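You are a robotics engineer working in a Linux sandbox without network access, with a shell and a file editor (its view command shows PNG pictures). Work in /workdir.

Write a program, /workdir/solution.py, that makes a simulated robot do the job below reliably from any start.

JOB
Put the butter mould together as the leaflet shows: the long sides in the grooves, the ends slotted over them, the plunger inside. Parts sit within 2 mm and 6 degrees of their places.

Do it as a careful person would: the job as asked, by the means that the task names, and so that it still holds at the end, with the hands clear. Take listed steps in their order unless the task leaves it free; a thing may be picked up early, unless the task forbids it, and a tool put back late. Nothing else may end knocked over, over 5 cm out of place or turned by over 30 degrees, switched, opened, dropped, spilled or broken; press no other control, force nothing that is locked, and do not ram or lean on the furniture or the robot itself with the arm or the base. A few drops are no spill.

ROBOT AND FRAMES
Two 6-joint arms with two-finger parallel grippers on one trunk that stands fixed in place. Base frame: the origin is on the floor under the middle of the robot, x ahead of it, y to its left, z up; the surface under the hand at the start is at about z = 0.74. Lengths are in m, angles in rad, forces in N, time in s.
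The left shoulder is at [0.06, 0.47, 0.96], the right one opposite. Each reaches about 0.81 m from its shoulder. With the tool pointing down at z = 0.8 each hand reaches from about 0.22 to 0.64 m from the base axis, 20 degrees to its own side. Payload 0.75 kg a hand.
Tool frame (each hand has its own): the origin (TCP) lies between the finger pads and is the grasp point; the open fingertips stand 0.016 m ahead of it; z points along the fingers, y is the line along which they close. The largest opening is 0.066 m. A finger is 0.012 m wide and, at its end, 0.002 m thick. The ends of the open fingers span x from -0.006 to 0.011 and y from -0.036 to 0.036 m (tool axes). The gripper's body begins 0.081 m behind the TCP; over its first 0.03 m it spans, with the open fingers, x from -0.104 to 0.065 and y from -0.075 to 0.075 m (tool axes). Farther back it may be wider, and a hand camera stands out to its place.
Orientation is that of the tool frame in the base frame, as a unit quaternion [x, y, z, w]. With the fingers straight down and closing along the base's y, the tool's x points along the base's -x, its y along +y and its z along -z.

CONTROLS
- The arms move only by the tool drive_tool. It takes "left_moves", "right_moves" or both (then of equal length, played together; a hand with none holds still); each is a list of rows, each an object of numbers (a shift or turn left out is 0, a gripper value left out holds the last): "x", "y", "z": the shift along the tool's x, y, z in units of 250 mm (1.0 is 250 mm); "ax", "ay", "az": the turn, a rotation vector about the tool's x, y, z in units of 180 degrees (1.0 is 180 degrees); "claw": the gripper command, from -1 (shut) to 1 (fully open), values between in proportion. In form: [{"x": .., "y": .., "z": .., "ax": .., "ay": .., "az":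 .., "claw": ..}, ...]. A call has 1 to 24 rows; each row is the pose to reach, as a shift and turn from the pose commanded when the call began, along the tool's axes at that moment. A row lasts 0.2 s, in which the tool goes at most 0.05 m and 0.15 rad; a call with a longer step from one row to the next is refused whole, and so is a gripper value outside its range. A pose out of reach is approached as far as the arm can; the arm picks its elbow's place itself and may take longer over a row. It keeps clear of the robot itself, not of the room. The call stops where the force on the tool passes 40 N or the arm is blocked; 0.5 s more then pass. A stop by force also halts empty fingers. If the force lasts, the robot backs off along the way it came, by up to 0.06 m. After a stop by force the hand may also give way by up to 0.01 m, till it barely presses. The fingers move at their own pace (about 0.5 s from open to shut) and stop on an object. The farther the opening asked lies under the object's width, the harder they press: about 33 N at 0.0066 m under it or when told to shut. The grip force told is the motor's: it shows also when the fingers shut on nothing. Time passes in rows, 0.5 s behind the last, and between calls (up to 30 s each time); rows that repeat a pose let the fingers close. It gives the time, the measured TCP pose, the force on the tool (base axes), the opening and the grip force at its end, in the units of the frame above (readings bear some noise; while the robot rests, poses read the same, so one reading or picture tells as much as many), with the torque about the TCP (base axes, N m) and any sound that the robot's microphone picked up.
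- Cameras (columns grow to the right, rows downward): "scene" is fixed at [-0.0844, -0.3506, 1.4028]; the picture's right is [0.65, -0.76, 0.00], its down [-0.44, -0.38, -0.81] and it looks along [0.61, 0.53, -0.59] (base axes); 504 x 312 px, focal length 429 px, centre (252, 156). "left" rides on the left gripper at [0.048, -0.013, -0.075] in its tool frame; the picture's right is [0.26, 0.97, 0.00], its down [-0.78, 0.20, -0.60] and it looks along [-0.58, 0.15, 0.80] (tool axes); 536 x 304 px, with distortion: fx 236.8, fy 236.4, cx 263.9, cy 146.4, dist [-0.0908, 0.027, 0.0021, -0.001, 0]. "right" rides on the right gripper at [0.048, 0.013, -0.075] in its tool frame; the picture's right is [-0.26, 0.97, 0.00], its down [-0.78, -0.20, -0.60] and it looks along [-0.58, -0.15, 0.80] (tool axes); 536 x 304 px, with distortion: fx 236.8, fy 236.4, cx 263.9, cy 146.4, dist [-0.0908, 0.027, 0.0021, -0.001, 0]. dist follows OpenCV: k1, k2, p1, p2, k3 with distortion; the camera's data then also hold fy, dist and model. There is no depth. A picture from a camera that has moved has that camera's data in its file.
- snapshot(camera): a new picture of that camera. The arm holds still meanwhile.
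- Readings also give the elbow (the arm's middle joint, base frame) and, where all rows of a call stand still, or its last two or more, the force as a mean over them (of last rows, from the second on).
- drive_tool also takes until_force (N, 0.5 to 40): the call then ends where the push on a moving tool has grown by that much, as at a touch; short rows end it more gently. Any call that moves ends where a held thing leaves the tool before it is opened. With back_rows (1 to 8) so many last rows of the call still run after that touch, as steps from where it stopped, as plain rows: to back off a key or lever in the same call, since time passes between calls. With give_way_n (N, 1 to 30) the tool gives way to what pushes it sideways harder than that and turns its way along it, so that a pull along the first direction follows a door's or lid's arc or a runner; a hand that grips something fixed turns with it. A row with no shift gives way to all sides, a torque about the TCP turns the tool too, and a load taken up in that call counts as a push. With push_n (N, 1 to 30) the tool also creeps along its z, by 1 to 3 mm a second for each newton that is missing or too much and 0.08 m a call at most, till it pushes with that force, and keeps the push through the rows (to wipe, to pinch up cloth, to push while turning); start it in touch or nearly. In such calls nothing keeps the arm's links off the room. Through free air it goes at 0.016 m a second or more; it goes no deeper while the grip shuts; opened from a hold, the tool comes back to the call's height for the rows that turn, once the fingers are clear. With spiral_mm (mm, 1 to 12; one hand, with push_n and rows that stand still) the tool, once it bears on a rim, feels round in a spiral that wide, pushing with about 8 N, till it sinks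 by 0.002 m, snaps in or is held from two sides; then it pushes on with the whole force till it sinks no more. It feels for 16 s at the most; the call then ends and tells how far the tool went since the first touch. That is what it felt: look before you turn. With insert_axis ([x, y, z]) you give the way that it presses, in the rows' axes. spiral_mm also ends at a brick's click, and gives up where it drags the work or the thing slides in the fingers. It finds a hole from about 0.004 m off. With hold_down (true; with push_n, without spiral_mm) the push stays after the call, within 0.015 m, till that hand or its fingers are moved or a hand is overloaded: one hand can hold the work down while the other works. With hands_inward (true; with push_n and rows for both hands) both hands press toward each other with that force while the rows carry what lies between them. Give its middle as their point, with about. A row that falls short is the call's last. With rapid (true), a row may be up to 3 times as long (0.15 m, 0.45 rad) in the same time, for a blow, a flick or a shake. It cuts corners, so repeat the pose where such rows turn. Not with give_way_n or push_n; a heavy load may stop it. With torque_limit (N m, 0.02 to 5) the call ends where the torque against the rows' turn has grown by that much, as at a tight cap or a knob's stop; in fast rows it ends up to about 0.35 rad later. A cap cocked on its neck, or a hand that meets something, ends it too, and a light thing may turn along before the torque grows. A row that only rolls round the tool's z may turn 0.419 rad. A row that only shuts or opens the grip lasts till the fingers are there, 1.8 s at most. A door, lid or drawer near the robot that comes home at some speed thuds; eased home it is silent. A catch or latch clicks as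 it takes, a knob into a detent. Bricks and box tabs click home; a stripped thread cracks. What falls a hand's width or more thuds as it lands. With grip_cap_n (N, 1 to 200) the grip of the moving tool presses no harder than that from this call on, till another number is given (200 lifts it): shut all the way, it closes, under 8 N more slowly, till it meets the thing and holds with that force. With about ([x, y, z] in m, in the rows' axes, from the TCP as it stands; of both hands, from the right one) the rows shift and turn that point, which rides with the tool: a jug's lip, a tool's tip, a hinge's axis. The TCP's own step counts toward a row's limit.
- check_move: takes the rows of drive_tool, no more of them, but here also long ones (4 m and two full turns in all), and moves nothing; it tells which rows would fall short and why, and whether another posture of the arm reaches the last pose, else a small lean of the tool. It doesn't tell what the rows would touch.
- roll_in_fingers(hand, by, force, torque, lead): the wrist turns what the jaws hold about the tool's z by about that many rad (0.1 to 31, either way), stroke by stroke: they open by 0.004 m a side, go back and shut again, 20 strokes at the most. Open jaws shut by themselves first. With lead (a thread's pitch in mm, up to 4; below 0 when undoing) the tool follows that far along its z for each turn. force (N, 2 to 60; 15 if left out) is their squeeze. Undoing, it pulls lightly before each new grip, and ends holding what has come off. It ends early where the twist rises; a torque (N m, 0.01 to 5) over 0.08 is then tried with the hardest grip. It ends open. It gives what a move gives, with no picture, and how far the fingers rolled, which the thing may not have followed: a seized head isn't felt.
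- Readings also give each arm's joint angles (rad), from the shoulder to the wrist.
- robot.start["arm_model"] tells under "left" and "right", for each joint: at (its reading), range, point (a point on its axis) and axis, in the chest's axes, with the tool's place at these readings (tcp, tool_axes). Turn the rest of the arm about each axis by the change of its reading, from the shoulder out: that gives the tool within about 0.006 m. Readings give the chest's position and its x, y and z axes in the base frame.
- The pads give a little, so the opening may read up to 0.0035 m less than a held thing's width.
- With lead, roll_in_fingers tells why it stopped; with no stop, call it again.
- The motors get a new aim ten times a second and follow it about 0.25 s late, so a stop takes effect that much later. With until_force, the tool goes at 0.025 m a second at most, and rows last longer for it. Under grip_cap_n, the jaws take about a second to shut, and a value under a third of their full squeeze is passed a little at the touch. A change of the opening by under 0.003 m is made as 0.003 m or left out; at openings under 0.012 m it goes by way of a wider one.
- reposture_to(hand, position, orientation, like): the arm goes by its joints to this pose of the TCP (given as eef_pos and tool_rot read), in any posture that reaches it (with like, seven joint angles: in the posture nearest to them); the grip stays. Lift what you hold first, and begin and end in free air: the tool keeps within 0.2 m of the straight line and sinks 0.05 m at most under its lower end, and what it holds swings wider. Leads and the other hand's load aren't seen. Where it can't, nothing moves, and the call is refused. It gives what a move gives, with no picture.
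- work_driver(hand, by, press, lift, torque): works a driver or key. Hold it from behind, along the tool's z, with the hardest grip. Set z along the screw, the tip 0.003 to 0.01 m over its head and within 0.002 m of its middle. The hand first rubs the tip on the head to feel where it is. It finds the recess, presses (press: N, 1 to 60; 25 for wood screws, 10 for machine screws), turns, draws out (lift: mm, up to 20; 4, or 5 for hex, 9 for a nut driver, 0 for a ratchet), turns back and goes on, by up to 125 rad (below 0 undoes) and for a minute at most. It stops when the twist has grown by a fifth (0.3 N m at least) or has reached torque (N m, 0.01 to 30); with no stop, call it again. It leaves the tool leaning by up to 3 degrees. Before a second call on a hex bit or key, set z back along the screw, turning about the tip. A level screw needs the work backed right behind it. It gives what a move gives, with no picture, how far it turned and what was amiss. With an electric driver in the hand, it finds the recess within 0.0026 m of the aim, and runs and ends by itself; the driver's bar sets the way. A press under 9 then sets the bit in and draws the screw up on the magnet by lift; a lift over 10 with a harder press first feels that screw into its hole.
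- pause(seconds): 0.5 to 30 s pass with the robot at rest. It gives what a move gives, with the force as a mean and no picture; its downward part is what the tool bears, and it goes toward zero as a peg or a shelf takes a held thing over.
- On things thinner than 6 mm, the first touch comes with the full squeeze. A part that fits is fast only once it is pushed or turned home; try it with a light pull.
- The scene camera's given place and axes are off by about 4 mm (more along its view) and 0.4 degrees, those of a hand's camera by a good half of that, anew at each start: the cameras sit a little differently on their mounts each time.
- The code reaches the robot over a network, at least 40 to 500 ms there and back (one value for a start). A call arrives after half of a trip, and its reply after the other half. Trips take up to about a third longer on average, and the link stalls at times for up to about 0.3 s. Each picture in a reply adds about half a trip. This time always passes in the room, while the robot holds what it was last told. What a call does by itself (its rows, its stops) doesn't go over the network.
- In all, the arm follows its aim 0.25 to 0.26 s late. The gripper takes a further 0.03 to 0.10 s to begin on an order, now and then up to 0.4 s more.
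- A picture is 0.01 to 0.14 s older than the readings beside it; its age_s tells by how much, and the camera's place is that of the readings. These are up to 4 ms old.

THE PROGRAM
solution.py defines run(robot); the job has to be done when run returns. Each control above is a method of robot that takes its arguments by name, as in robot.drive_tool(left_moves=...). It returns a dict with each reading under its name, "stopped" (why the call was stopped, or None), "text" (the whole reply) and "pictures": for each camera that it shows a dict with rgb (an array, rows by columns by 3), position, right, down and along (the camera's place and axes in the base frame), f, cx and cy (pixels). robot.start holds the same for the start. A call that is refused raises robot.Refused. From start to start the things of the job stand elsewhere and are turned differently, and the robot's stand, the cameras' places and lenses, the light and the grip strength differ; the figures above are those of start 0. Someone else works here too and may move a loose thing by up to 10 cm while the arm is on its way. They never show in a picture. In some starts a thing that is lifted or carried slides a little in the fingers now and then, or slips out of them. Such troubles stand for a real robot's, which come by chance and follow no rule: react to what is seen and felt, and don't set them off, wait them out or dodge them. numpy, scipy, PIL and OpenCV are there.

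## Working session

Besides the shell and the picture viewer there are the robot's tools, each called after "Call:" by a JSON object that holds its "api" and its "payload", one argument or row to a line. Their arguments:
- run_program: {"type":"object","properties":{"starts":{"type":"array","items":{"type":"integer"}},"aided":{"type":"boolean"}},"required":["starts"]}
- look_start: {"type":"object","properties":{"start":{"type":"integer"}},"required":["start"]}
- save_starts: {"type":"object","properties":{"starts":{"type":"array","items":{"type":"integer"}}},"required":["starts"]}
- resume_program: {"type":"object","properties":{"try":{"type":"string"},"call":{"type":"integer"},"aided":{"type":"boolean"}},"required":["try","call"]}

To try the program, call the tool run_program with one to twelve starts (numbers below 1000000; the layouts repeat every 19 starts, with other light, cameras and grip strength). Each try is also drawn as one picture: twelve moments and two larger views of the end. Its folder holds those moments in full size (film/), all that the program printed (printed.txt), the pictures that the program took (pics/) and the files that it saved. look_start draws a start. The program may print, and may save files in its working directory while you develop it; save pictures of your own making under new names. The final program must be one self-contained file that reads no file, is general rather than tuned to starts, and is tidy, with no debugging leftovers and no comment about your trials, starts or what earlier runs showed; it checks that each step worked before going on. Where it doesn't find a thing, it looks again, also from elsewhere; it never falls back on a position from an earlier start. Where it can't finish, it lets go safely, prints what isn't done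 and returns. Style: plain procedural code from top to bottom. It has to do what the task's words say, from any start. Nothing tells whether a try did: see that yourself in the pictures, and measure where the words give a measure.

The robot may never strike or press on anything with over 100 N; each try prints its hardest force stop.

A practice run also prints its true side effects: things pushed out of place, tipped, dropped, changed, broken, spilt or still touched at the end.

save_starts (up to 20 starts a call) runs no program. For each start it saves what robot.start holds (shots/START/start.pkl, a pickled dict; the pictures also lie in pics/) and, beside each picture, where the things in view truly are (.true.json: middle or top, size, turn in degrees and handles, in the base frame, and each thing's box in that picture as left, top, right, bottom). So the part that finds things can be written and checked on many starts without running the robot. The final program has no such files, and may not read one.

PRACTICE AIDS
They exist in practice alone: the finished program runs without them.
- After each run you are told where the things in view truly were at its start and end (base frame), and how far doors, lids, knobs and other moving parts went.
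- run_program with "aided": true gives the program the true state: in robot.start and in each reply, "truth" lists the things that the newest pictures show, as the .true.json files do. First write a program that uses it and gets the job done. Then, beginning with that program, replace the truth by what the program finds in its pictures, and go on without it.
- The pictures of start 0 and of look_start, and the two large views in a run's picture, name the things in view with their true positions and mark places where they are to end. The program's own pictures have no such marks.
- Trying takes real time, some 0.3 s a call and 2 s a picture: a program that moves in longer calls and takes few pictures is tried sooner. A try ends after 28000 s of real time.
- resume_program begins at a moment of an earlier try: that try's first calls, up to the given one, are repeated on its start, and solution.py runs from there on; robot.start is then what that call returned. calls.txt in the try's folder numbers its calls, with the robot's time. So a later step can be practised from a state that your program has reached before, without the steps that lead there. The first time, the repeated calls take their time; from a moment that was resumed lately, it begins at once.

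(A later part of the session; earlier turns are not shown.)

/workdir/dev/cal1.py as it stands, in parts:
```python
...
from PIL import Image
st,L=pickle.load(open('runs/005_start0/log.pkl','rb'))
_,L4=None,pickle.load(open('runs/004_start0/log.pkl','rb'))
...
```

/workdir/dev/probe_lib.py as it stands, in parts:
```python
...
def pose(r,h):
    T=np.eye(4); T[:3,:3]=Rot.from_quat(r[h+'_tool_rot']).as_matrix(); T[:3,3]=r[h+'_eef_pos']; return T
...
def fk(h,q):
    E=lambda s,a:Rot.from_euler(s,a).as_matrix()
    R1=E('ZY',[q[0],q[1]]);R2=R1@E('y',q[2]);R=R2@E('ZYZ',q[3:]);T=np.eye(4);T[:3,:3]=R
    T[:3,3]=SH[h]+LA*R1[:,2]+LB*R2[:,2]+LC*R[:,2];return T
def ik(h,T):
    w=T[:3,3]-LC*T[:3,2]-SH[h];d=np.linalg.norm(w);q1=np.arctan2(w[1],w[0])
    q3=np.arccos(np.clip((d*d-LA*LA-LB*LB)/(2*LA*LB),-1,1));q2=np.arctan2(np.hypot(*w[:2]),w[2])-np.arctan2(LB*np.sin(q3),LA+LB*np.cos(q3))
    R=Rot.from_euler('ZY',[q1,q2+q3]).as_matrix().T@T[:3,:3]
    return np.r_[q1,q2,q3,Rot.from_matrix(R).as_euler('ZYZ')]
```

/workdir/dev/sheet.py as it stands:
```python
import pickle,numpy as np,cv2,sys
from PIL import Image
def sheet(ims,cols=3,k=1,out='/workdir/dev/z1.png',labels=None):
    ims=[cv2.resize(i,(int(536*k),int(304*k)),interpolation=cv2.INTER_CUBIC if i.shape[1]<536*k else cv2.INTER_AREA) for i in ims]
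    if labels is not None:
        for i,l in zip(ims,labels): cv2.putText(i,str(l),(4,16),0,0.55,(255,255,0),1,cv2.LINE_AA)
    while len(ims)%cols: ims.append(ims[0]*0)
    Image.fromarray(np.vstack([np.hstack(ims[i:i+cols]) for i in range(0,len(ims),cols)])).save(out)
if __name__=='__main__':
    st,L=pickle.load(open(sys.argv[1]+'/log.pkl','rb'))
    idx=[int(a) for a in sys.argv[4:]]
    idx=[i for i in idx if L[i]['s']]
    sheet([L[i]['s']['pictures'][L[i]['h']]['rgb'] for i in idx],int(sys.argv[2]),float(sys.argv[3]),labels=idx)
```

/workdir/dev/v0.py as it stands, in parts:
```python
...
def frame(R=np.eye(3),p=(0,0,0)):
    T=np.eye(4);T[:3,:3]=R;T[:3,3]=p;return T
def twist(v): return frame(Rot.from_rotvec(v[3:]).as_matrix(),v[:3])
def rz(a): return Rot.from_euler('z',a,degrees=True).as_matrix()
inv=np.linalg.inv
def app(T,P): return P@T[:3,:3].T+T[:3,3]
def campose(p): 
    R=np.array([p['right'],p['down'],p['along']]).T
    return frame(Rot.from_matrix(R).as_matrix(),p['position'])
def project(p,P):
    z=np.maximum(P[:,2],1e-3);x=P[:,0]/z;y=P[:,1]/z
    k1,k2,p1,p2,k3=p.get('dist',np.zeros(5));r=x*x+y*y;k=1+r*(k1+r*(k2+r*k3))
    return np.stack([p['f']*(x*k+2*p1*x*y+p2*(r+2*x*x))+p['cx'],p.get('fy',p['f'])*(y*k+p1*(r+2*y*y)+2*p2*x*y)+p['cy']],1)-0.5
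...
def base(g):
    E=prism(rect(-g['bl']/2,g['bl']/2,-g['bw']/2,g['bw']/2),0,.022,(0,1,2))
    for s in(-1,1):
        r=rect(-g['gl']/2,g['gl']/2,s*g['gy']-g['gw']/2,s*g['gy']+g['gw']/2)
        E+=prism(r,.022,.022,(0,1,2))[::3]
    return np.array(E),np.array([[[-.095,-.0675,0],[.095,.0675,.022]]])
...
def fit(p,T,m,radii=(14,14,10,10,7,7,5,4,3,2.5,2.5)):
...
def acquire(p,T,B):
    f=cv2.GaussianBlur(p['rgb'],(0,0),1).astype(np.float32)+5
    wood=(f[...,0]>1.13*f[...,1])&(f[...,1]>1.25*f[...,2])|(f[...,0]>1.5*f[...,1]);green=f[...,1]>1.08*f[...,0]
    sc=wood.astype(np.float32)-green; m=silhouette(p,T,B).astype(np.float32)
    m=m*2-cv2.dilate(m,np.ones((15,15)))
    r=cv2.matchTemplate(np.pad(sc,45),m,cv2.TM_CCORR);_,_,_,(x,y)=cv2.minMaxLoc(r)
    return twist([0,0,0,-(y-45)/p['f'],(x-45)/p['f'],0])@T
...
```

Call:
{"api": "run_program", "payload": {
  "starts": [2],
  "aided": true
}}

```text
start 2: the program ran to its end; ended at 156 s after 333 calls; force stops 0; side effects: none; picture: runs/006_start2/film.png
truly, at the start (base frame, m): butter mould base middle [0.522, 0.15, 0.751], turned 148.0 degrees; long mould side middle [0.453, 0.587, 0.778], turned -23.0 degrees; short mould end middle [0.446, -0.133, 0.774], turned 9.0 degrees; long mould side middle [0.431, 0.536, 0.778], turned -23.0 degrees; short mould end middle [0.454, -0.189, 0.774], turned 9.0 degrees; butter mould plunger middle [0.568, 0.37, 0.783], turned -179.0 degrees; draining block middle [0.45, -0.161, 0.75], turned -81.0 degrees
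truly, at the end (base frame, m): butter mould base middle [0.522, 0.15, 0.751], turned 148.0 degrees; long mould side middle [0.453, 0.587, 0.778], turned -23.0 degrees; short mould end middle [0.446, -0.133, 0.774], turned 9.0 degrees; long mould side middle [0.431, 0.536, 0.778], turned -23.0 degrees; short mould end middle [0.454, -0.189, 0.774], turned 9.0 degrees; butter mould plunger middle [0.568, 0.37, 0.783], turned -179.0 degrees; draining block middle [0.45, -0.161, 0.75], turned -81.0 degrees; leaflet middle [0.789, 0.119, 0.873], turned -98.0 degrees; new flame crown middle [0.5, -0.43, 0.747], turned -90.0 degrees; knurled brass nut middle [0.46, -0.55, 0.746], turned -90.0 degrees; enamel burner cap middle [0.64, -0.42, 0.744], turned -90.0 degrees; pan support middle [0.6, -0.56, 0.759], turned -90.0 degrees; burnt flame crown middle [0.46, -0.64, 0.747], turned -90.0 degrees; draining block middle [0.442, 0.561, 0.75], turned -113.0 degrees
.1, 0.8] 0.0659 
j4 128.3 err [-0.5 -1.  -1.5] [ 0.21  0.69 -0.05] [-3.2, 1.3, 0.3] 0.0659 
j4 129.2 err [-0.6 -1.1 -1.3] [ 0.23  0.79 -0.16] [-3.3, 2.4, -0.3] 0.0659 
j4 130.1 err [-0.5 -1.3 -1.4] [ 0.16  0.55 -0.16] [-1.6, 0.8, 0.4] 0.0659 
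j4 130.9 err [-0.2 -1.3 -1.3] [ 0.15  0.54 -0.16] [-3.0, 1.1, -0.4] 0.0659 
j4 131.8 err [-0.2 -1.3 -1.4] [ 0.2   0.74 -0.05] [-1.9, 0.2, -0.6] 0.0659 
j4 132.6 err [-0.6 -1.  -1.3] [ 0.3   0.69 -0.16] [-3.1, 1.5, 1.2] 0.0659 
j4 133.5 err [-0.4 -1.2 -1.5] [ 0.18  0.71 -0.16] [-2.3, 2.4, 1.0] 0.0659 
j4 134.3 err [-0.5 -1.1 -1.3] [ 0.17  0.69 -0.16] [-2.3, 1.2, 0.3] 0.0659 
j4 135.2 err [ 0.2 -1.4 -1.3] [ 0.13  0.57 -0.16] [-1.4, 1.2, 0.9] 0.0659 
j4 136.1 err [ 0.5 -2.3 -1.6] [-0.14  0.44 -0.05] [-2.2, 1.4, 0.2] 0.0659 
j4 136.9 err [ 2.3 -2.7 -1.7] [-0.27 -0.08 -0.05] [4.0, -1.5, 0.7] 0.0659 
j4 137.8 err [ 0.8 -2.3 -1.6] [-0.16  0.28 -0.05] [-1.7, 0.6, -0.4] 0.0659 
j5 138.6 err [ 0.7 -2.2 -1.6] [-0.12  0.39  0.3 ] [-0.4, 0.3, 0.0] 0.0659 
j5 139.5 err [ 0.8 -2.2 -1.6] [-0.12  0.39  0.53] [-0.6, 1.4, 0.1] 0.0659 
j5 140.3 err [ 0.8 -2.2 -1.6] [-0.15  0.28  0.4 ] [-1.2, 0.7, 1.0] 0.0659 
j5 141.2 err [ 0.8 -2.2 -1.6] [-0.15  0.29  0.74] [-0.5, 0.3, -0.2] 0.0659 
j5 142.0 err [ 0.9 -2.1 -1.6] [-0.04  0.25  0.36] [-1.2, 0.4, -0.2] 0.0659 
j5 142.9 err [ 0.9 -2.2 -1.7] [-0.04  0.25  0.71] [-0.9, 1.6, 0.2] 0.0659 
j5 143.7 err [ 0.9 -2.2 -1.7] [-0.04  0.25  0.36] [-1.5, 1.5, -0.3] 0.0659 
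j5 144.6 err [ 1.2 -2.3 -1.7] [-0.04  0.25  0.02] [4.4, -3.0, 1.2] 0.0659 
j5 145.4 err [ 1.1 -2.3 -1.8] [-0.04  0.25 -0.32] [3.6, -1.6, 1.2] 0.0659 
j5 146.3 err [ 1.3 -2.3 -1.9] [-0.08  0.14 -0.41] [4.0, -3.1, 0.3] 0.0659 
j5 147.2 err [ 0.8 -2.8 -2. ] [-0.27  0.32 -0.65] [1.7, 0.0, 0.3] 0.0659 
j5 148.0 err [ 1.  -2.7 -2.1] [-0.27  0.32 -0.41] [2.6, -1.1, 0.1] 0.0659 
j5 148.9 err [ 0.9 -2.6 -2.2] [-0.27  0.31 -0.75] [2.8, -1.3, 0.9] 0.0659 
j5 149.7 err [ 1.1 -2.5 -2.2] [-0.27  0.31 -0.48] [3.2, -1.4, 0.4] 0.0659 
j5 150.6 err [ 1.3 -2.5 -2.3] [-0.19  0.17 -0.13] [3.6, -2.1, -0.1] 0.0659 
j5 151.4 err [ 1.2 -2.5 -2.4] [-0.19  0.17 -0.48] [4.4, -3.3, 0.6] 0.0659 
j5 152.3 err [ 1.2 -2.3 -2.5] [-0.16  0.28 -0.57] [3.2, -2.0, 0.4] 0.0659 
j5 153.2 err [ 1.  -2.2 -2.2] [-0.08  0.14 -0.22] [3.0, -1.7, -0.9] 0.0659 
j5 154.0 err [ 1.  -2.1 -2.3] [-0.08  0.14  0.36] [3.4, -2.6, 0.9] 0.0659 
j5 154.8 err [ 0.3 -2.9 -2.7] [-0.35  0.45  0.21] [0.1, -0.2, 0.2] 0.0659 
j5 155.7 err [ 0.  -2.6 -2.7] [-0.2   0.54  0.2 ] [-1.6, 2.3, 0.4] 0.0659
```

```bash
cd /workdir; python3 -c "import matplotlib; print(matplotlib.__version__)"; cat > dev/an1.py <<'E'
import sys;sys.path.insert(0,'dev')
from v0 import *
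from probe_lib import *
st,L=pickle.load(open(sys.argv[1]+'/log.pkl','rb'))
g=pickle.load(open('dev/g.pkl','rb'));g['gw']=.0104
b=[t for t in st['truth'] if 'base' in t['name']][0]
W=frame(rz(b['yaw']),b['centre'][:2]+[.74])
V=[l for l in L if l['tag'][:1] in 'jh' and l['tag']]
Ms=[inv(pose(l['r'],'left'))@campose(l['s']['pictures']['left']) for l in V]
mount=frame(Rot.from_matrix([m[:3,:3] for m in Ms]).mean().as_matrix(),np.mean([m[:3,3] for m in Ms],0));print(np.round(mount,4))
T=None;out=[]
for l in V:
    p=l['s']['pictures']['left'];C=campose(p)
    if T is None: T,*_=fit(p,acquire(p,inv(C)@W,base(g)[1]),base(g))
    T,_,a,r=fit(p,T,base(g),(8,5,3,2.5))
    out.append((l['tag'],ik('left',l['cmd']),ik('left',C@inv(mount)),ik('left',W@inv(T)@inv(mount)),a,l['r']['left_joint angles']))
pickle.dump(out,open('dev/an1.pkl','wb'))
np.set_printoptions(linewidth=200,suppress=True,precision=1)
q0=out[0][1];o0=out[0][3]-out[0][2];print(q0*57.3,o0*57.3,out[0][5])
for j in range(6):
    S=[o for o in out if o[0]==f'j{j}']
    print('j',j,'cmd  ',' '.join('%5.1f'%((o[1][j]-q0[j])*1e3) for o in S))
    print('    read ',' '.join('%5.1f'%((o[2][j]-q0[j])*1e3) for o in S))
    print('    t-r  ',' '.join('%5.1f'%((o[3][j]-o[2][j]-o0[j])*1e3) for o in S))
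E
python3 dev/an1.py runs/006_start2
```

```text
[[ 2.561e-01 -7.761e-01 -5.762e-01  4.740e-02]
 [ 9.666e-01  2.052e-01  1.533e-01 -1.310e-02]
 [-8.000e-04 -5.963e-01  8.028e-01 -7.550e-02]
 [ 0.000e+00  0.000e+00  0.000e+00  1.000e+00]]
[-34.4  58.   47.8   0.   74.1  -2.4] [ 0.4  1.2 -2.7  0.3  2.9  0.9] [0.597, 0.815, 0.0, 1.014, 0.007, 1.306, 0.047]
j 0 cmd     2.0   4.0   6.0   8.0  10.0  12.0  14.0  16.0  14.0  12.0  10.0   8.0   6.0   4.0   2.0   0.0  -2.0  -4.0  -6.0  -8.0 -10.0 -12.0 -14.0 -16.0 -12.0  -8.0  -4.0   0.0
    read    4.2   4.2   4.2   4.1   4.7   7.7  10.8  11.0  11.0  10.6  10.6  10.6  10.3   8.6   7.2   3.9   3.2   1.6   0.4  -2.7  -4.1  -7.5  -8.1 -10.6 -10.6 -10.6 -10.1  -7.8
    t-r     0.4  -0.3  -0.2   0.5   0.1  -0.2   0.1   0.3  -0.3   0.1   0.2   0.7   0.1   0.7  -0.0   1.8   0.6   1.4  -0.0   0.4   0.2   0.6   0.9  -0.2  -0.1   0.1  -0.4   1.1
j 1 cmd     4.0   8.0  12.0  16.0  20.0  24.0  28.0  32.0  28.0  24.0  20.0  16.0  12.0   8.0   4.0   0.0  -4.0  -8.0 -12.0 -16.0 -20.0 -24.0 -28.0 -32.0 -24.0 -16.0  -8.0   0.0
    read    5.7   8.6  14.7  15.9  22.2  23.2  29.8  33.1  33.4  33.4  33.0  32.4  31.9  32.4  32.2  31.9  27.0  22.1  21.3  20.3  10.1   9.7   1.6  -0.7  -3.9  -4.1  -4.7  -0.0
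    t-r    -3.0  -7.2  -9.4  -9.3  -8.5  -5.2  -6.9  -6.1  -7.7  -8.9  -8.1  -7.8  -5.7  -7.4  -6.9  -7.6  -5.2  -6.1  -5.3  -2.8 -88.0 -87.2 -85.9 -84.1 -83.8 -84.6 -86.1 -84.9
j 2 cmd     4.0   8.0  12.0  16.0  20.0  24.0  28.0  32.0  28.0  24.0  20.0  16.0  12.0   8.0   4.0   0.0  -4.0  -8.0 -12.0 -16.0 -20.0 -24.0 -28.0 -32.0 -24.0 -16.0  -8.0   0.0
    read   -7.5  -8.3  -3.1   1.0   0.6   8.4   9.0   8.6   9.4   5.6   3.9   2.0   1.2   1.2 -11.3  -9.9 -21.3 -19.2 -26.8 -27.7 -28.0 -33.6 -35.9 -43.6 -39.7 -35.8 -21.1 -21.8
    t-r   164.7 165.4 165.4 156.4 160.8 158.3 161.1 165.0 162.6 160.6 165.5 163.0 155.5 159.4 165.6 163.8 168.4 161.7 169.8 167.1 167.5 168.8 164.5 153.6 164.7 168.3  17.4  15.8
j 3 cmd     6.0  12.0  18.0  24.0  30.0  36.0  30.0  24.0  18.0  12.0   6.0   0.0  -6.0 -12.0 -18.0 -24.0 -30.0 -36.0 -24.0 -12.0   0.0
    read   -4.2   6.3   6.5  15.2  15.4  26.5  26.6  22.1  16.9   7.7   2.2  -3.0  -7.5 -14.3 -22.3 -27.9 -32.5 -37.3 -36.8 -22.7  -8.2
    t-r    -1.5  -2.1  -2.0  -1.8  -2.2  -1.3  -1.8  -4.6  -2.6  -2.6   0.3  -2.3  -1.9   0.2  -0.2  -0.8  -0.7  -0.6  -1.8  -0.9  -1.8
j 4 cmd     6.0  12.0  18.0  24.0  30.0  36.0  30.0  24.0  18.0  12.0   6.0   0.0  -6.0 -12.0 -18.0 -24.0 -30.0 -36.0 -24.0 -12.0   0.0
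    read   13.4  22.3  23.2  29.1  35.5  42.9  44.5  37.9  34.0  30.1  23.9  16.1  12.0   5.6   1.8  -4.3 -10.5 -18.8 -12.3  -8.2  10.9
    t-r    -7.0 -11.5 -10.2  -7.2  -7.9  -5.6 -10.0  -7.8  -9.5  -8.1  -5.5  -4.8  -8.4  -6.4  -7.0 -12.0 -15.5 -17.4 -16.7  -8.4 -11.5
j 5 cmd     6.0  12.0  18.0  24.0  30.0  36.0  30.0  24.0  18.0  12.0   6.0   0.0  -6.0 -12.0 -18.0 -24.0 -30.0 -36.0 -24.0 -12.0   0.0
    read    2.4   3.9  13.0  13.1  22.4  22.4  22.4  22.5  22.6  18.7  18.6   8.1   7.8  -3.1 -15.4 -15.7 -19.5 -31.9 -30.3 -14.5  -2.6
    t-r     1.3   1.0   0.4   2.0   2.6   2.8   2.7   3.0   0.7   1.7   1.8   1.4   2.6   3.1   2.0   2.3   1.8   2.6   3.0   0.8   1.0Traceback (most recent call last):
  File "<string>", line 1, in <module>
    import matplotlib; print(matplotlib.__version__)
    ^^^^^^^^^^^^^^^^^
ModuleNotFoundError: No module named 'matplotlib'
```

```bash
cd /workdir; cat > dev/an2.py <<'E'
import sys;sys.path.insert(0,'dev')
from v0 import *
from probe_lib import *
np.set_printoptions(linewidth=200,suppress=True,precision=2)
def jac(h,q):
    T=fk(h,q);J=[]
    for j in range(6):
        U=fk(h,q+np.eye(6)[j]*1e-6);J.append(np.r_[U[:3,3]-T[:3,3],Rot.from_matrix(U[:3,:3]@T[:3,:3].T).as_rotvec()]/1e-6)
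    return np.array(J).T
def qof(h,r):
    a=r[h+'_joint angles'];s=-1 if h=='left' else 1
    return np.array([s*a[0],a[1]+.1974,a[3]-.1974,s*a[4],a[5],s*a[6]])
if __name__=='__main__':
  for run in sys.argv[1:]:
    st,L=pickle.load(open(run+'/log.pkl','rb'))
    for h in('left','right'):
        V=[l for l in L if l['h']==h and l['tag'] not in('held','grip')]
        q=np.array([qof(h,l['r']) for l in V]);qc=np.array([ik(h,l['cmd']) for l in V])
        e=np.array([fk(h,a)[:3,3]-l['r'][h+'_eef_pos'] for a,l in zip(q,V)])*1e3
        print(run,h,len(V),'fk err',e.mean(0),e.std(0))
        tau=np.array([jac(h,a).T@np.r_[l['r'][h+'_wrist_force'],l['r'][h+'_moment']] for a,l in zip(q,V)])
        d=(q-qc+np.pi)%(2*np.pi)-np.pi
        for j in range(6):
            k=np.polyfit(d[:,j],tau[:,j],1);print('  j',j,'K %.1f c %.2f res %.2f'%(k[0],k[1],np.std(tau[:,j]-np.polyval(k,d[:,j]))),'d mrad pct',np.percentile(d[:,j],[2,20,50,80,98])*1e3,'tau',np.percentile(tau[:,j],[2,20,50,80,98]))
E
python3 dev/an2.py runs/005_start0 runs/006_start2; python3 - <<'E'
import pickle,numpy as np
st,L=pickle.load(open('/workdir/runs/006_start2/log.pkl','rb'))
for t in('j0','j1','j2','j5'):
    V=[l for l in L if l['tag']==t]
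    for j in (0,1,3,4,5,6): print(t,j,' '.join('%4d'%round(l['r']['left_joint angles'][j]*1000) for l in V))
E
```

```text
runs/005_start0 left 25 fk err [ 0.34 -0.04 -0.33] [0.22 0.39 0.3 ]
  j 0 K 25.9 c 0.05 res 0.26 d mrad pct [-7.68 -5.52 -3.45  2.42  4.8 ] tau [-0.47 -0.28 -0.02  0.28  0.49]
  j 1 K -7.4 c 0.23 res 0.47 d mrad pct [-4.52 -1.91  2.78 15.86 22.48] tau [-0.77 -0.22  0.17  0.63  0.93]
  j 2 K 105.9 c 0.38 res 0.89 d mrad pct [-18.44 -11.72  -4.7    7.12  14.23] tau [-1.53 -1.25 -0.51  1.73  2.04]
  j 3 K -0.9 c 0.00 res 0.12 d mrad pct [-27.89 -20.86  -7.     0.4    4.04] tau [-0.24 -0.09 -0.01  0.16  0.19]
  j 4 K -46.6 c 0.16 res 0.82 d mrad pct [-6.74 -4.55  0.23  5.41 11.14] tau [-1.03 -0.79 -0.06  1.04  1.47]
  j 5 K 3.2 c -0.02 res 0.04 d mrad pct [-13.5   -4.74   5.53  14.88  24.19] tau [-0.09 -0.05  0.01  0.06  0.08]
runs/005_start0 right 9 fk err [ 0.34  0.18 -0.53] [0.2  0.36 0.41]
  j 0 K 14.9 c 0.08 res 0.27 d mrad pct [-5.64 -5.13 -0.83  4.79  6.26] tau [-0.37 -0.15  0.14  0.34  0.45]
  j 1 K -3.5 c 0.25 res 0.27 d mrad pct [-3.72 -3.2   2.31 23.93 35.37] tau [-0.21 -0.05  0.27  0.41  0.64]
  j 2 K 4.2 c 0.34 res 1.47 d mrad pct [-69.36 -13.38  -5.87   3.11   5.27] tau [-2.04 -1.51  0.93  1.52  1.85]
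  j 3 K -1.8 c 0.04 res 0.10 d mrad pct [-29.77  -5.79  -3.     1.76   4.52] tau [-0.11 -0.06  0.11  0.13  0.18]
  j 4 K 20.3 c 0.17 res 1.07 d mrad pct [-2.89 -1.06  4.65  8.97 33.97] tau [-1.46 -0.94  0.76  1.26  1.36]
  j 5 K 2.5 c 0.01 res 0.03 d mrad pct [-16.76  -8.76   6.43   9.73  25.76] tau [-0.05 -0.04  0.04  0.05  0.06]
runs/006_start2 left 159 fk err [ 0.17 -0.08 -0.63] [0.27 0.28 0.36]
  j 0 K 22.2 c 0.00 res 0.27 d mrad pct [-4.84 -2.84 -0.84 -0.84  6.16] tau [-0.56 -0.28  0.01  0.22  0.51]
  j 1 K 14.0 c -0.15 res 0.55 d mrad pct [-0.72  3.69 13.69 15.69 35.53] tau [-1.07 -0.44 -0.01  0.53  1.19]
  j 2 K 36.2 c 0.82 res 0.95 d mrad pct [-23.4  -21.4  -18.4  -11.4   -5.03] tau [-1.55 -0.64  0.31  1.02  2.06]
  j 3 K -0.3 c -0.01 res 0.11 d mrad pct [-31.36  -9.    -5.    -3.    -1.16] tau [-0.22 -0.11 -0.01  0.09  0.17]
  j 4 K 41.5 c -0.20 res 0.64 d mrad pct [-7.87  6.11 10.11 13.11 19.11] tau [-1.14 -0.38  0.29  0.78  1.47]
  j 5 K 2.5 c -0.02 res 0.04 d mrad pct [-6.35  2.65  2.65  4.65 21.29] tau [-0.09 -0.04 -0.01  0.02  0.07]
runs/006_start2 right 10 fk err [ 0.49  0.39 -0.26] [0.3  0.16 0.23]
  j 0 K 4.4 c 0.09 res 0.12 d mrad pct [-1.21 -1.21 -1.21 -0.07  4.45] tau [-0.08 -0.01  0.05  0.21  0.27]
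  j 1 K 41.8 c -0.37 res 0.38 d mrad pct [-2.99 -0.53 -0.53 -0.15  5.47] tau [-0.93 -0.61 -0.36 -0.19  0.41]
  j 2 K 88.0 c -0.15 res 0.37 d mrad pct [-11.46  -8.19  -5.08  -5.08  12.51] tau [-1.29 -1.15 -0.75 -0.18  1.07]
  j 3 K -8.7 c 0.13 res 0.08 d mrad pct [ 7.36 14.59 16.99 23.19 23.99] tau [-0.15 -0.1  -0.03  0.04  0.15]
  j 4 K -27.7 c -0.34 res 0.29 d mrad pct [-9.15 -8.32 -8.32 -3.12  4.96] tau [-0.64 -0.38 -0.25 -0.05  0.46]
  j 5 K 3.4 c 0.04 res 0.02 d mrad pct [-13.26 -10.06  -8.26  -4.72   5.55] tau [-0.03 -0.02  0.01  0.04  0.06]
j0 0  597  597  597  597  597  593  590  590  590  590  590  590  590  592  593  597  599  599  600  604  606  607  609  611  611  611  611  609
j0 1  815  815  815  815  817  817  817  817  817  817  817  817  817  817  819  820  820  820  822  822  822  822  822  822  822  822  822  822
j0 3 1016 1016 1016 1018 1025 1026 1026 1026 1026 1026 1026 1026 1026 1026 1025 1023 1023 1023 1021 1021 1021 1019 1019 1019 1019 1019 1019 1019
j0 4    7    7    7    7    9    9    9    9    9    7    7    7    7    3    3    3    3    7    7    7    7    7    7    7    5    5    5    5
j0 5 1302 1302 1302 1302 1297 1295 1295 1295 1295 1297 1299 1299 1299 1300 1306 1306 1306 1306 1306 1306 1306 1304 1304 1304 1304 1304 1302 1300
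j0 6   45   44   42   40   38   38   38   38   38   38   38   38   40   40   40   40   40   40   40   40   40   40   40   40   42   40   40   40
j1 0  606  606  606  606  606  606  606  606  606  606  604  604  604  604  604  604  604  604  604  604  604  604  604  604  604  604  604  604
j1 1  824  826  831  834  840  841  845  850  850  850  850  850  850  850  850  850  845  840  840  838  829  827  820  819  813  813  813  819
j1 3 1019 1019 1019 1019 1021 1021 1021 1021 1021 1019 1019 1019 1014 1014 1014 1014 1014 1014 1014 1014 1012 1012 1012 1012 1016 1016 1018 1018
j1 4    7    7    7    7    7    9    9    9    9    7    7    7    7    9    3    5    7    5    5    5    5    5    9    9    7    5    9    3
j1 5 1306 1300 1300 1302 1300 1302 1302 1304 1304 1304 1302 1304 1312 1309 1306 1307 1307 1304 1304 1311 1302 1304 1306 1307 1299 1299 1300 1300
j1 6   40   40   40   40   40   40   40   40   40   40   40   40   40   40   40   40   40   40   40   40   40   40   40   38   38   38   38   38
j2 0  604  604  604  604  604  604  604  604  604  604  604  604  604  604  604  604  604  602  602  602  602  602  602  602  602  602  602  602
j2 1  819  820  822  822  824  824  824  826  826  829  829  829  829  829  829  829  829  829  829  829  829  829  829  829  829  829  829  829
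j2 3 1021 1021 1028 1030 1030 1038 1038 1038 1038 1035 1035 1031 1031 1030 1021 1021 1011 1009 1004 1002 1002  997  997  986  990  995 1009 1009
j2 4    3    3    3    3    3    3    3    3    3    3    3    3    3    3    3    3    3    3    3    3    3    5    5    5    5    7    5    7
j2 5 1297 1304 1299 1307 1304 1299 1307 1304 1304 1312 1304 1311 1306 1307 1309 1306 1311 1306 1312 1307 1307 1300 1304 1311 1302 1302 1299 1304
j2 6   38   38   40   40   40   38   38   38   38   38   38   38   38   38   38   38   38   38   38   38   38   38   38   38   38   38   38   38
j5 0  602  602  602  602  602  602  602  602  602  602  602  602  602  602  602  602  602  602  602  602  602
j5 1  831  831  831  831  831  831  831  831  831  831  831  831  831  831  831  831  831  831  831  831  831
j5 3 1011 1011 1009 1009 1009 1009 1009 1009 1009 1011 1011 1011 1011 1011 1011 1012 1012 1012 1012 1014 1014
j5 4    5    5    5    5    5    5    5    3    3    3    9    7    7    7    5    5    5    5    3    9    9
j5 5 1306 1306 1306 1306 1306 1306 1306 1304 1304 1302 1302 1302 1302 1302 1300 1300 1300 1300 1300 1300 1304
j5 6   40   38   28   28   19   19   19   19   19   23   23   33   33   44   56   58   61   73   72   56   45
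```

```bash
cd /workdir; cat > dev/an3.py <<'E'
import sys;sys.path.insert(0,'dev')
from v0 import *
from probe_lib import *
from scipy.optimize import least_squares
np.set_printoptions(linewidth=200,suppress=True,precision=2)
st,L=pickle.load(open('runs/005_start0/log.pkl','rb'))
g=pickle.load(open('dev/g.pkl','rb'));g.update(sp=.028,lt=.01,lh=.06)
W=dict(base=frame(rz(-119),[.474,.153,.74]),long=frame(rz(-18),[.4465,.5735,.74]),plunger=frame(rz(11),[.509,.345,.74]))
M=dict(base=base,long=longs,plunger=plunger);h='left'
mount=inv(pose(st,h))@campose(st['pictures'][h]);obs=[]
for tag in M:
    for l in [l for l in L if l['tag']==tag][:10 if tag=='base' else 8]:
        p=l['s']['pictures'][h];T,_,a,r=fit(p,acquire(p,inv(campose(p))@W[tag],M[tag](g)[1]),M[tag](g))
        obs.append((tag,ik(h,campose(p)@inv(mount)),T))
def grav(q):
    f=lambda q:(lambda T:1.0*LA*np.cos(q[1])*1.0+ .8*(T[2,3]-LC*T[2,2])+.9*(T[2,3]-.1*T[2,2]))(fk(h,q))
    return np.array([(f(q+np.eye(6)[j]*1e-5)-f(q))/1e-5 for j in range(6)])*-9.8
def res(x,mode):
    o=[]
    for tag,q,T in obs:
        i=list(M).index(tag);O=W[tag]@twist([x[18+3*i],x[19+3*i],0,0,0,x[20+3*i]])
        C=fk(h,q+x[:6]+(mode>1)*x[12:18]*grav(q)*.01)@mount@twist(x[6:12]*(mode>0))
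        D=inv(O)@C@T
        o.append(np.r_[D[:3,3]*1e3,Rot.from_matrix(D[:3,:3]).as_rotvec()*57.3*4])
    return np.r_[np.concatenate(o),x[:6]/.1,x[6:9]/.003,x[9:12]/.006,x[12:18],x[18:]/np.tile([.0005,.0005,.006],3)]
for mode in(0,1,2):
    s=least_squares(res,np.zeros(27),args=(mode,),x_scale=.01);r=s.fun[:6*len(obs)].reshape(-1,6)/[1,1,1,4,4,4]
    print(mode,'off',s.x[:6]*57.3,'mount',s.x[6:9]*1e3,s.x[9:12]*57.3,'sag',s.x[12:18],'rms',r.std(0))
print(r)
E
python3 dev/an3.py
```

```text
0 off [ 0.21 -0.83  1.23 -1.46 -1.71  0.34] mount [ 0. -0.  0.] [-0.  0.  0.] sag [ 0.  0. -0. -0. -0. -0.] rms [1.7  1.21 1.21 0.3  0.24 0.11]
1 off [ 0.4  -0.82  1.11 -1.56 -1.58 -0.1 ] mount [-2.87 -1.19 -0.33] [-0.02  0.08  0.1 ] sag [ 0. -0.  0. -0.  0.  0.] rms [0.63 0.66 1.22 0.28 0.23 0.09]
2 off [ 0.41 -0.57  0.62 -1.57 -1.6  -0.08] mount [-2.9  -1.05 -0.51] [-0.05  0.07  0.09] sag [-0.   -0.04  0.19  1.13  0.21  0.  ] rms [0.57 0.62 1.21 0.27 0.22 0.09]
[[-0.58 -0.28 -1.41 -0.25 -0.04 -0.06]
 [-0.89  0.38 -1.83 -0.01  0.19  0.17]
 [-0.57 -0.5  -0.28 -0.82 -0.06 -0.1 ]
 [-0.62  0.16 -0.93  0.42  0.05 -0.04]
 [-0.43  0.87  0.07  0.66 -0.01  0.03]
 [-0.25  1.   -0.2  -0.1   0.21 -0.01]
 [-0.41 -0.19 -0.93 -0.3   0.04 -0.01]
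 [-0.02  0.13 -0.82 -0.1  -0.05 -0.05]
 [-0.9   0.29 -1.26 -0.15 -0.14 -0.09]
 [-0.73  1.34 -1.45  0.02 -0.01  0.05]
 [ 0.47 -0.58  0.1   0.15 -0.07 -0.1 ]
 [ 0.09  0.   -0.57 -0.   -0.03  0.08]
 [-0.26 -0.55 -0.72 -0.02 -0.14 -0.03]
 [-0.17 -0.69 -0.62  0.07 -0.18 -0.01]
 [ 0.99 -1.28  0.41 -0.11 -0.37  0.  ]
 [ 1.28 -0.96  0.37 -0.16  0.03 -0.11]
 [-0.12 -1.    0.37 -0.07  0.04  0.1 ]
 [ 0.14 -0.43  0.32 -0.   -0.06  0.04]
 [-0.49 -0.08  3.05  0.29 -0.5  -0.04]
 [ 0.24 -0.01  0.94  0.22 -0.31  0.13]
 [-0.95 -0.04  1.64 -0.05  0.06 -0.08]
 [-0.09 -0.38  1.87  0.15 -0.54 -0.16]
 [ 0.58 -0.44  2.02  0.04  0.49  0.17]]
```

```bash
cd /workdir
cat > dev/fing.py <<'E'
import sys;sys.path.insert(0,'dev')
from v0 import *
from probe_lib import *
from sheet import sheet
st,L=pickle.load(open('runs/006_start2/log.pkl','rb'))
D=[]
for l in L:
    if l['tag']=='finger':
        h=l['h'];p=l['s']['pictures'][h];f=cv2.GaussianBlur(p['rgb'],(0,0),1).astype(float)
        m=((f.max(2)<100)&(f[...,0]<1.3*f[...,1]+3)&(f[...,1]<1.12*f[...,0]+4)).astype(np.uint8)
        m=cv2.morphologyEx(m,cv2.MORPH_OPEN,np.ones((3,3)));n,lb=cv2.connectedComponents(m);m=np.isin(lb,[k for k in np.unique(lb[-1]) if k]).astype(np.uint8)
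        D.append((h,p,inv(campose(p))@pose(l['r'],h),l['r'][h+'_grip_width'],m))
print([d[3] for d in D])
sheet([np.where(d[4][...,None]>0,d[1]['rgb']//2+np.uint8([100,0,0]),d[1]['rgb']) for d in D[::2]+D[7::8]][:9],3,.7)
pickle.dump(D,open('dev/fing.pkl','wb'))
# table front edge and colours
import json
for s in range(19):
    d=pickle.load(open(f'shots/{s}/start.pkl','rb'));p=d['pictures']['scene'];C=campose(p)
    X,Y=np.meshgrid(np.arange(0.1,1.1,.004),np.arange(-.9,1.1,.004),indexing='ij');q=project(p,app(inv(C),np.stack([X,Y,X*0+.74],-1).reshape(-1,3))).reshape(X.shape+(2,)).astype(np.float32)
    t=cv2.remap(cv2.GaussianBlur(p['rgb'],(0,0),1),q[...,0],q[...,1],1).astype(float);gr=(t[...,1]>1.05*t[...,0])&(t[...,1]>1.1*t[...,2])&(t[...,1]>40)
    o=[]
    for y in(-.3,0,.3,.6):
        k=np.nonzero(gr[:,abs(Y[0]-y)<.08].mean(1)>.3)[0];o.append('%.2f..%.2f'%(X[k[0],0],X[k[-1],0]) if len(k) else '-')
    print(s,o,'ymax %.2f'%Y[0][np.nonzero(gr.sum(0)>20)[0][-1]],np.median(t[gr],0))
E
python3 dev/fing.py
```

```text
[0.0659, 0.0559, 0.0459, 0.0359, 0.0259, 0.017, 0.01, 0.0, 0.0659, 0.0559, 0.0459, 0.0359, 0.0259, 0.017, 0.01, 0.0]
0 ['0.44..0.94', '0.23..0.72', '0.22..0.64', '0.22..0.93'] ymax 0.77 [ 98. 111.  87.]
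1 ['0.36..0.98', '0.20..0.74', '0.20..0.85', '0.19..0.98'] ymax 0.72 [ 94. 104.  77.]
2 ['0.26..0.90', '0.20..0.67', '0.20..0.92', '0.28..0.92'] ymax 0.77 [103. 116.  88.]
3 ['0.18..0.92', '0.19..0.70', '0.19..0.71', '0.31..0.94'] ymax 0.77 [109. 118.  87.]
4 ['0.46..1.03', '0.24..1.03', '0.24..0.77', '0.23..1.03'] ymax 0.79 [100. 114.  87.]
5 ['0.20..0.98', '0.20..0.73', '0.20..0.99', '0.22..1.00'] ymax 0.73 [ 91. 104.  78.]
6 ['-', '0.18..0.90', '0.32..0.68', '0.30..0.90'] ymax 0.88 [124. 132.  97.]
7 ['0.20..0.98', '0.20..0.71', '0.22..0.99', '0.50..0.99'] ymax 0.72 [110. 122.  92.]
8 ['0.20..0.94', '0.45..0.93', '0.19..0.68', '0.18..0.80'] ymax 0.86 [122. 145. 117.]
9 ['0.52..0.67', '0.23..0.69', '0.21..0.66', '0.21..0.80'] ymax 0.88 [110. 124.  91.]
10 ['0.20..0.92', '0.20..0.92', '0.20..0.70', '0.20..0.92'] ymax 0.78 [ 87. 105.  81.]
11 ['0.19..0.94', '0.20..0.80', '0.20..0.72', '0.34..0.94'] ymax 0.77 [125. 143. 107.]
12 ['0.18..0.94', '0.18..0.94', '0.18..0.70', '0.18..0.94'] ymax 0.88 [115. 132. 101.]
13 ['0.37..0.94', '0.18..0.94', '0.17..0.72', '0.17..0.89'] ymax 0.79 [113. 132. 103.]
14 ['0.21..0.98', '0.20..0.86', '0.20..0.76', '0.51..0.98'] ymax 0.71 [ 97. 106.  78.]
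15 ['0.29..0.94', '0.17..0.72', '0.16..0.69', '0.17..0.90'] ymax 0.68 [116. 128.  96.]
16 ['0.26..0.98', '0.21..0.71', '0.21..0.75', '0.20..0.98'] ymax 0.73 [115. 124.  92.]
17 ['0.19..0.94', '0.28..0.73', '0.19..0.72', '0.27..0.94'] ymax 0.78 [ 96. 111.  90.]
18 ['0.58..0.95', '0.18..0.95', '0.18..0.72', '0.19..0.94'] ymax 0.78 [ 97. 109.  82.]
```

View /workdir/dev/z1.png

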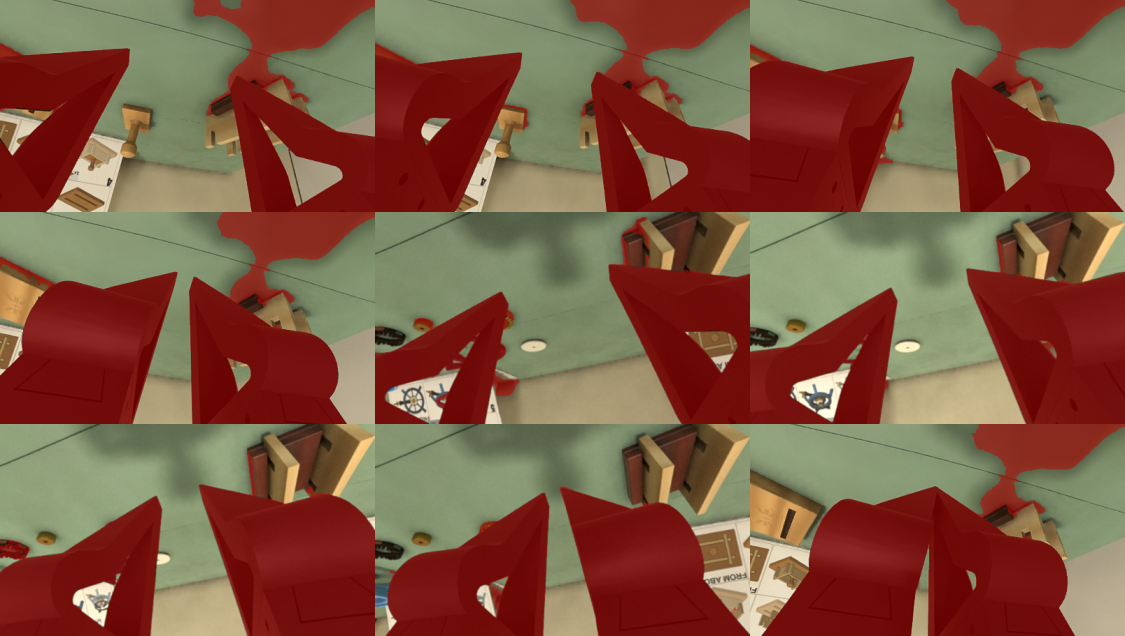

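```bash
cd /workdir; cat > dev/fing2.py <<'E'
import sys;sys.path.insert(0,'dev')
from v0 import *
from probe_lib import *
from sheet import sheet
from scipy.optimize import least_squares
from scipy import ndimage as ni
np.set_printoptions(linewidth=200,suppress=True,precision=1)
D=[]
for run,tags in(('006_start2',('finger',)),('005_start0',('held','plunger'))):
  st,L=pickle.load(open(f'runs/{run}/log.pkl','rb'))
  for l in L:
    if l['tag'] in tags:
        h=l['h'];p=l['s']['pictures'][h];f=cv2.GaussianBlur(p['rgb'],(0,0),.8).astype(float)
        if l['tag']=='finger' and l['r'][h+'_grip_width']<.005: continue
        dark=(f.max(2)<62)&(f[...,0]<1.35*f[...,1]+3)
        bright=f.max(2)>90
        m=ni.binary_fill_holes(np.pad(cv2.morphologyEx(dark.astype(np.uint8),cv2.MORPH_OPEN,np.ones((3,3))),((0,1),(1,1)),constant_values=0)>0)[:-1,1:-1]
        n,lb=cv2.connectedComponents(m.astype(np.uint8));m=np.isin(lb,[k for k in np.unique(lb[-1]) if k])
        e=(ni.binary_dilation(m)&~m)&ni.binary_dilation(bright,iterations=2)
        y,x=np.nonzero(e);k=np.random.default_rng(0).permutation(len(x))[:250]
        K=np.array([[p['f'],0,p['cx']-.5],[0,p['fy'],p['cy']-.5],[0,0,1]])
        u=cv2.undistortPoints(np.stack([x[k],y[k]],1).astype(float)[:,None],K,p['dist'])[:,0]*237
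        D.append((run+h,p,inv(campose(p))@pose(st,h) if 0 else inv(campose(st['pictures'][h]))@pose(st,h),l['r'][h+'_grip_width'],u))
cams=sorted(set(d[0] for d in D))
H=[np.array([[6,0,16],[-6,0,16],[6,2,16],[-6,2,16],[13,0,-50],[-13,0,-50],[13,26,-42],[-13,26,-42]],float),
   np.array([[12,0,-38],[20,0,-43],[22,0,-52],[0,0,-65],[12,24,-38],[20,24,-43],[22,24,-52],[0,24,-65]],float),
   np.array([[18,0,-52],[18,24,-52],[18,0,-74],[18,24,-74],[-13,0,-50],[-13,0,-70]],float)]
x0=np.concatenate([h.ravel() for h in H]);nv=len(x0)
def polys(x,d):
    V=x[:nv].reshape(-1,3)/1e3;i=cams.index(d[0]);out=[];a=0
    for h in H:
        for s in(-1,1):
            P=app(d[2],(V[a:a+len(h)]+[0,d[3]/2,0])*[1,s,1])+x[nv+3*i:][:3]/1e3
            q=P[:,:2]/np.maximum(P[:,2:],.004)*237;out.append(q[cv2.convexHull(q.astype(np.float32),returnPoints=False)[:,0]])
        a+=len(h)
    return out
def res(x):
    o=[]
    for d in D:
        s=[]
        for q in polys(x,d):
            t=np.roll(q,-1,0)-q;n=t[:,::-1]*[1,-1]/np.linalg.norm(t,axis=1)[:,None];s.append((d[4]@n.T-(q*n).sum(1)).max(1))
        r=np.min(s,0);o.append(np.where(r<0,r*.8,r))
    w=np.full(nv,.7);w[:12]=4;w[1::3][x0[1::3]==0]=10
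    return np.r_[np.concatenate(o),(x[:nv]-x0)*w,x[nv:]*.5,(x[nv:][:3]-[2.9,1.05,.5])*10]
x=np.r_[x0,np.zeros(3*len(cams))]
for fs in(15,6,2): x=least_squares(lambda x:(lambda r:np.r_[np.sign(r[:-nv-12])*fs*np.sqrt(np.log1p((r[:-nv-12]/fs)**2)),r[-nv-12:]])(res(x)),x,max_nfev=25).x
print(x[:nv].reshape(-1,3).round(1).tolist(),cams,x[nv:].reshape(-1,3),np.median(abs(res(x))))
ims=[]
for d in [D[i] for i in(0,3,6,7,10,13,14,19,20)]:
    im=d[1]['rgb'].copy()
    for q in polys(x,d):
        q=np.concatenate([np.linspace(a,b,20) for a,b in zip(q,np.roll(q,-1,0))]);q=np.clip(q,-500,500)
        cv2.polylines(im,[np.round(project(d[1],np.c_[q/237,np.ones(len(q))])).astype(np.int32)],True,(0,255,255))
    ims.append(im)
sheet(ims,3,.9)
E
time python3 dev/fing2.py
```

```text
[[7.6, 0.1, 16.5], [-3.3, 0.5, 15.9], [6.0, 2.0, 16.0], [-6.1, 2.1, 16.0], [-22.4, 5.1, -49.9], [-4.2, 2.2, -22.0], [17.1, 23.4, -33.2], [0.6, 25.7, -30.7], [11.8, 0.0, -32.9], [20.0, 0.0, -43.0], [22.0, 0.2, -43.4], [24.1, -0.0, -48.5], [16.9, 25.1, -36.1], [22.2, 24.8, -42.9], [29.6, 40.5, -48.9], [24.4, -37.5, -54.0], [-0.4, 0.3, -60.8], [29.5, 24.5, -51.5], [7.2, 0.0, -82.4], [10.3, 29.9, -67.3], [-8.2, 0.4, -56.9], [-4.8, 0.1, -74.1]] ['005_start0left', '006_start2left', '006_start2right'] [[ 3.  -0.   0.1]
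 [-2.  -2.8 -0.9]
 [-1.3 -0.3 -0.9]] 0.6823509729414838
real	0m30.761s
user	0m37.785s
sys	0m0.178s
```

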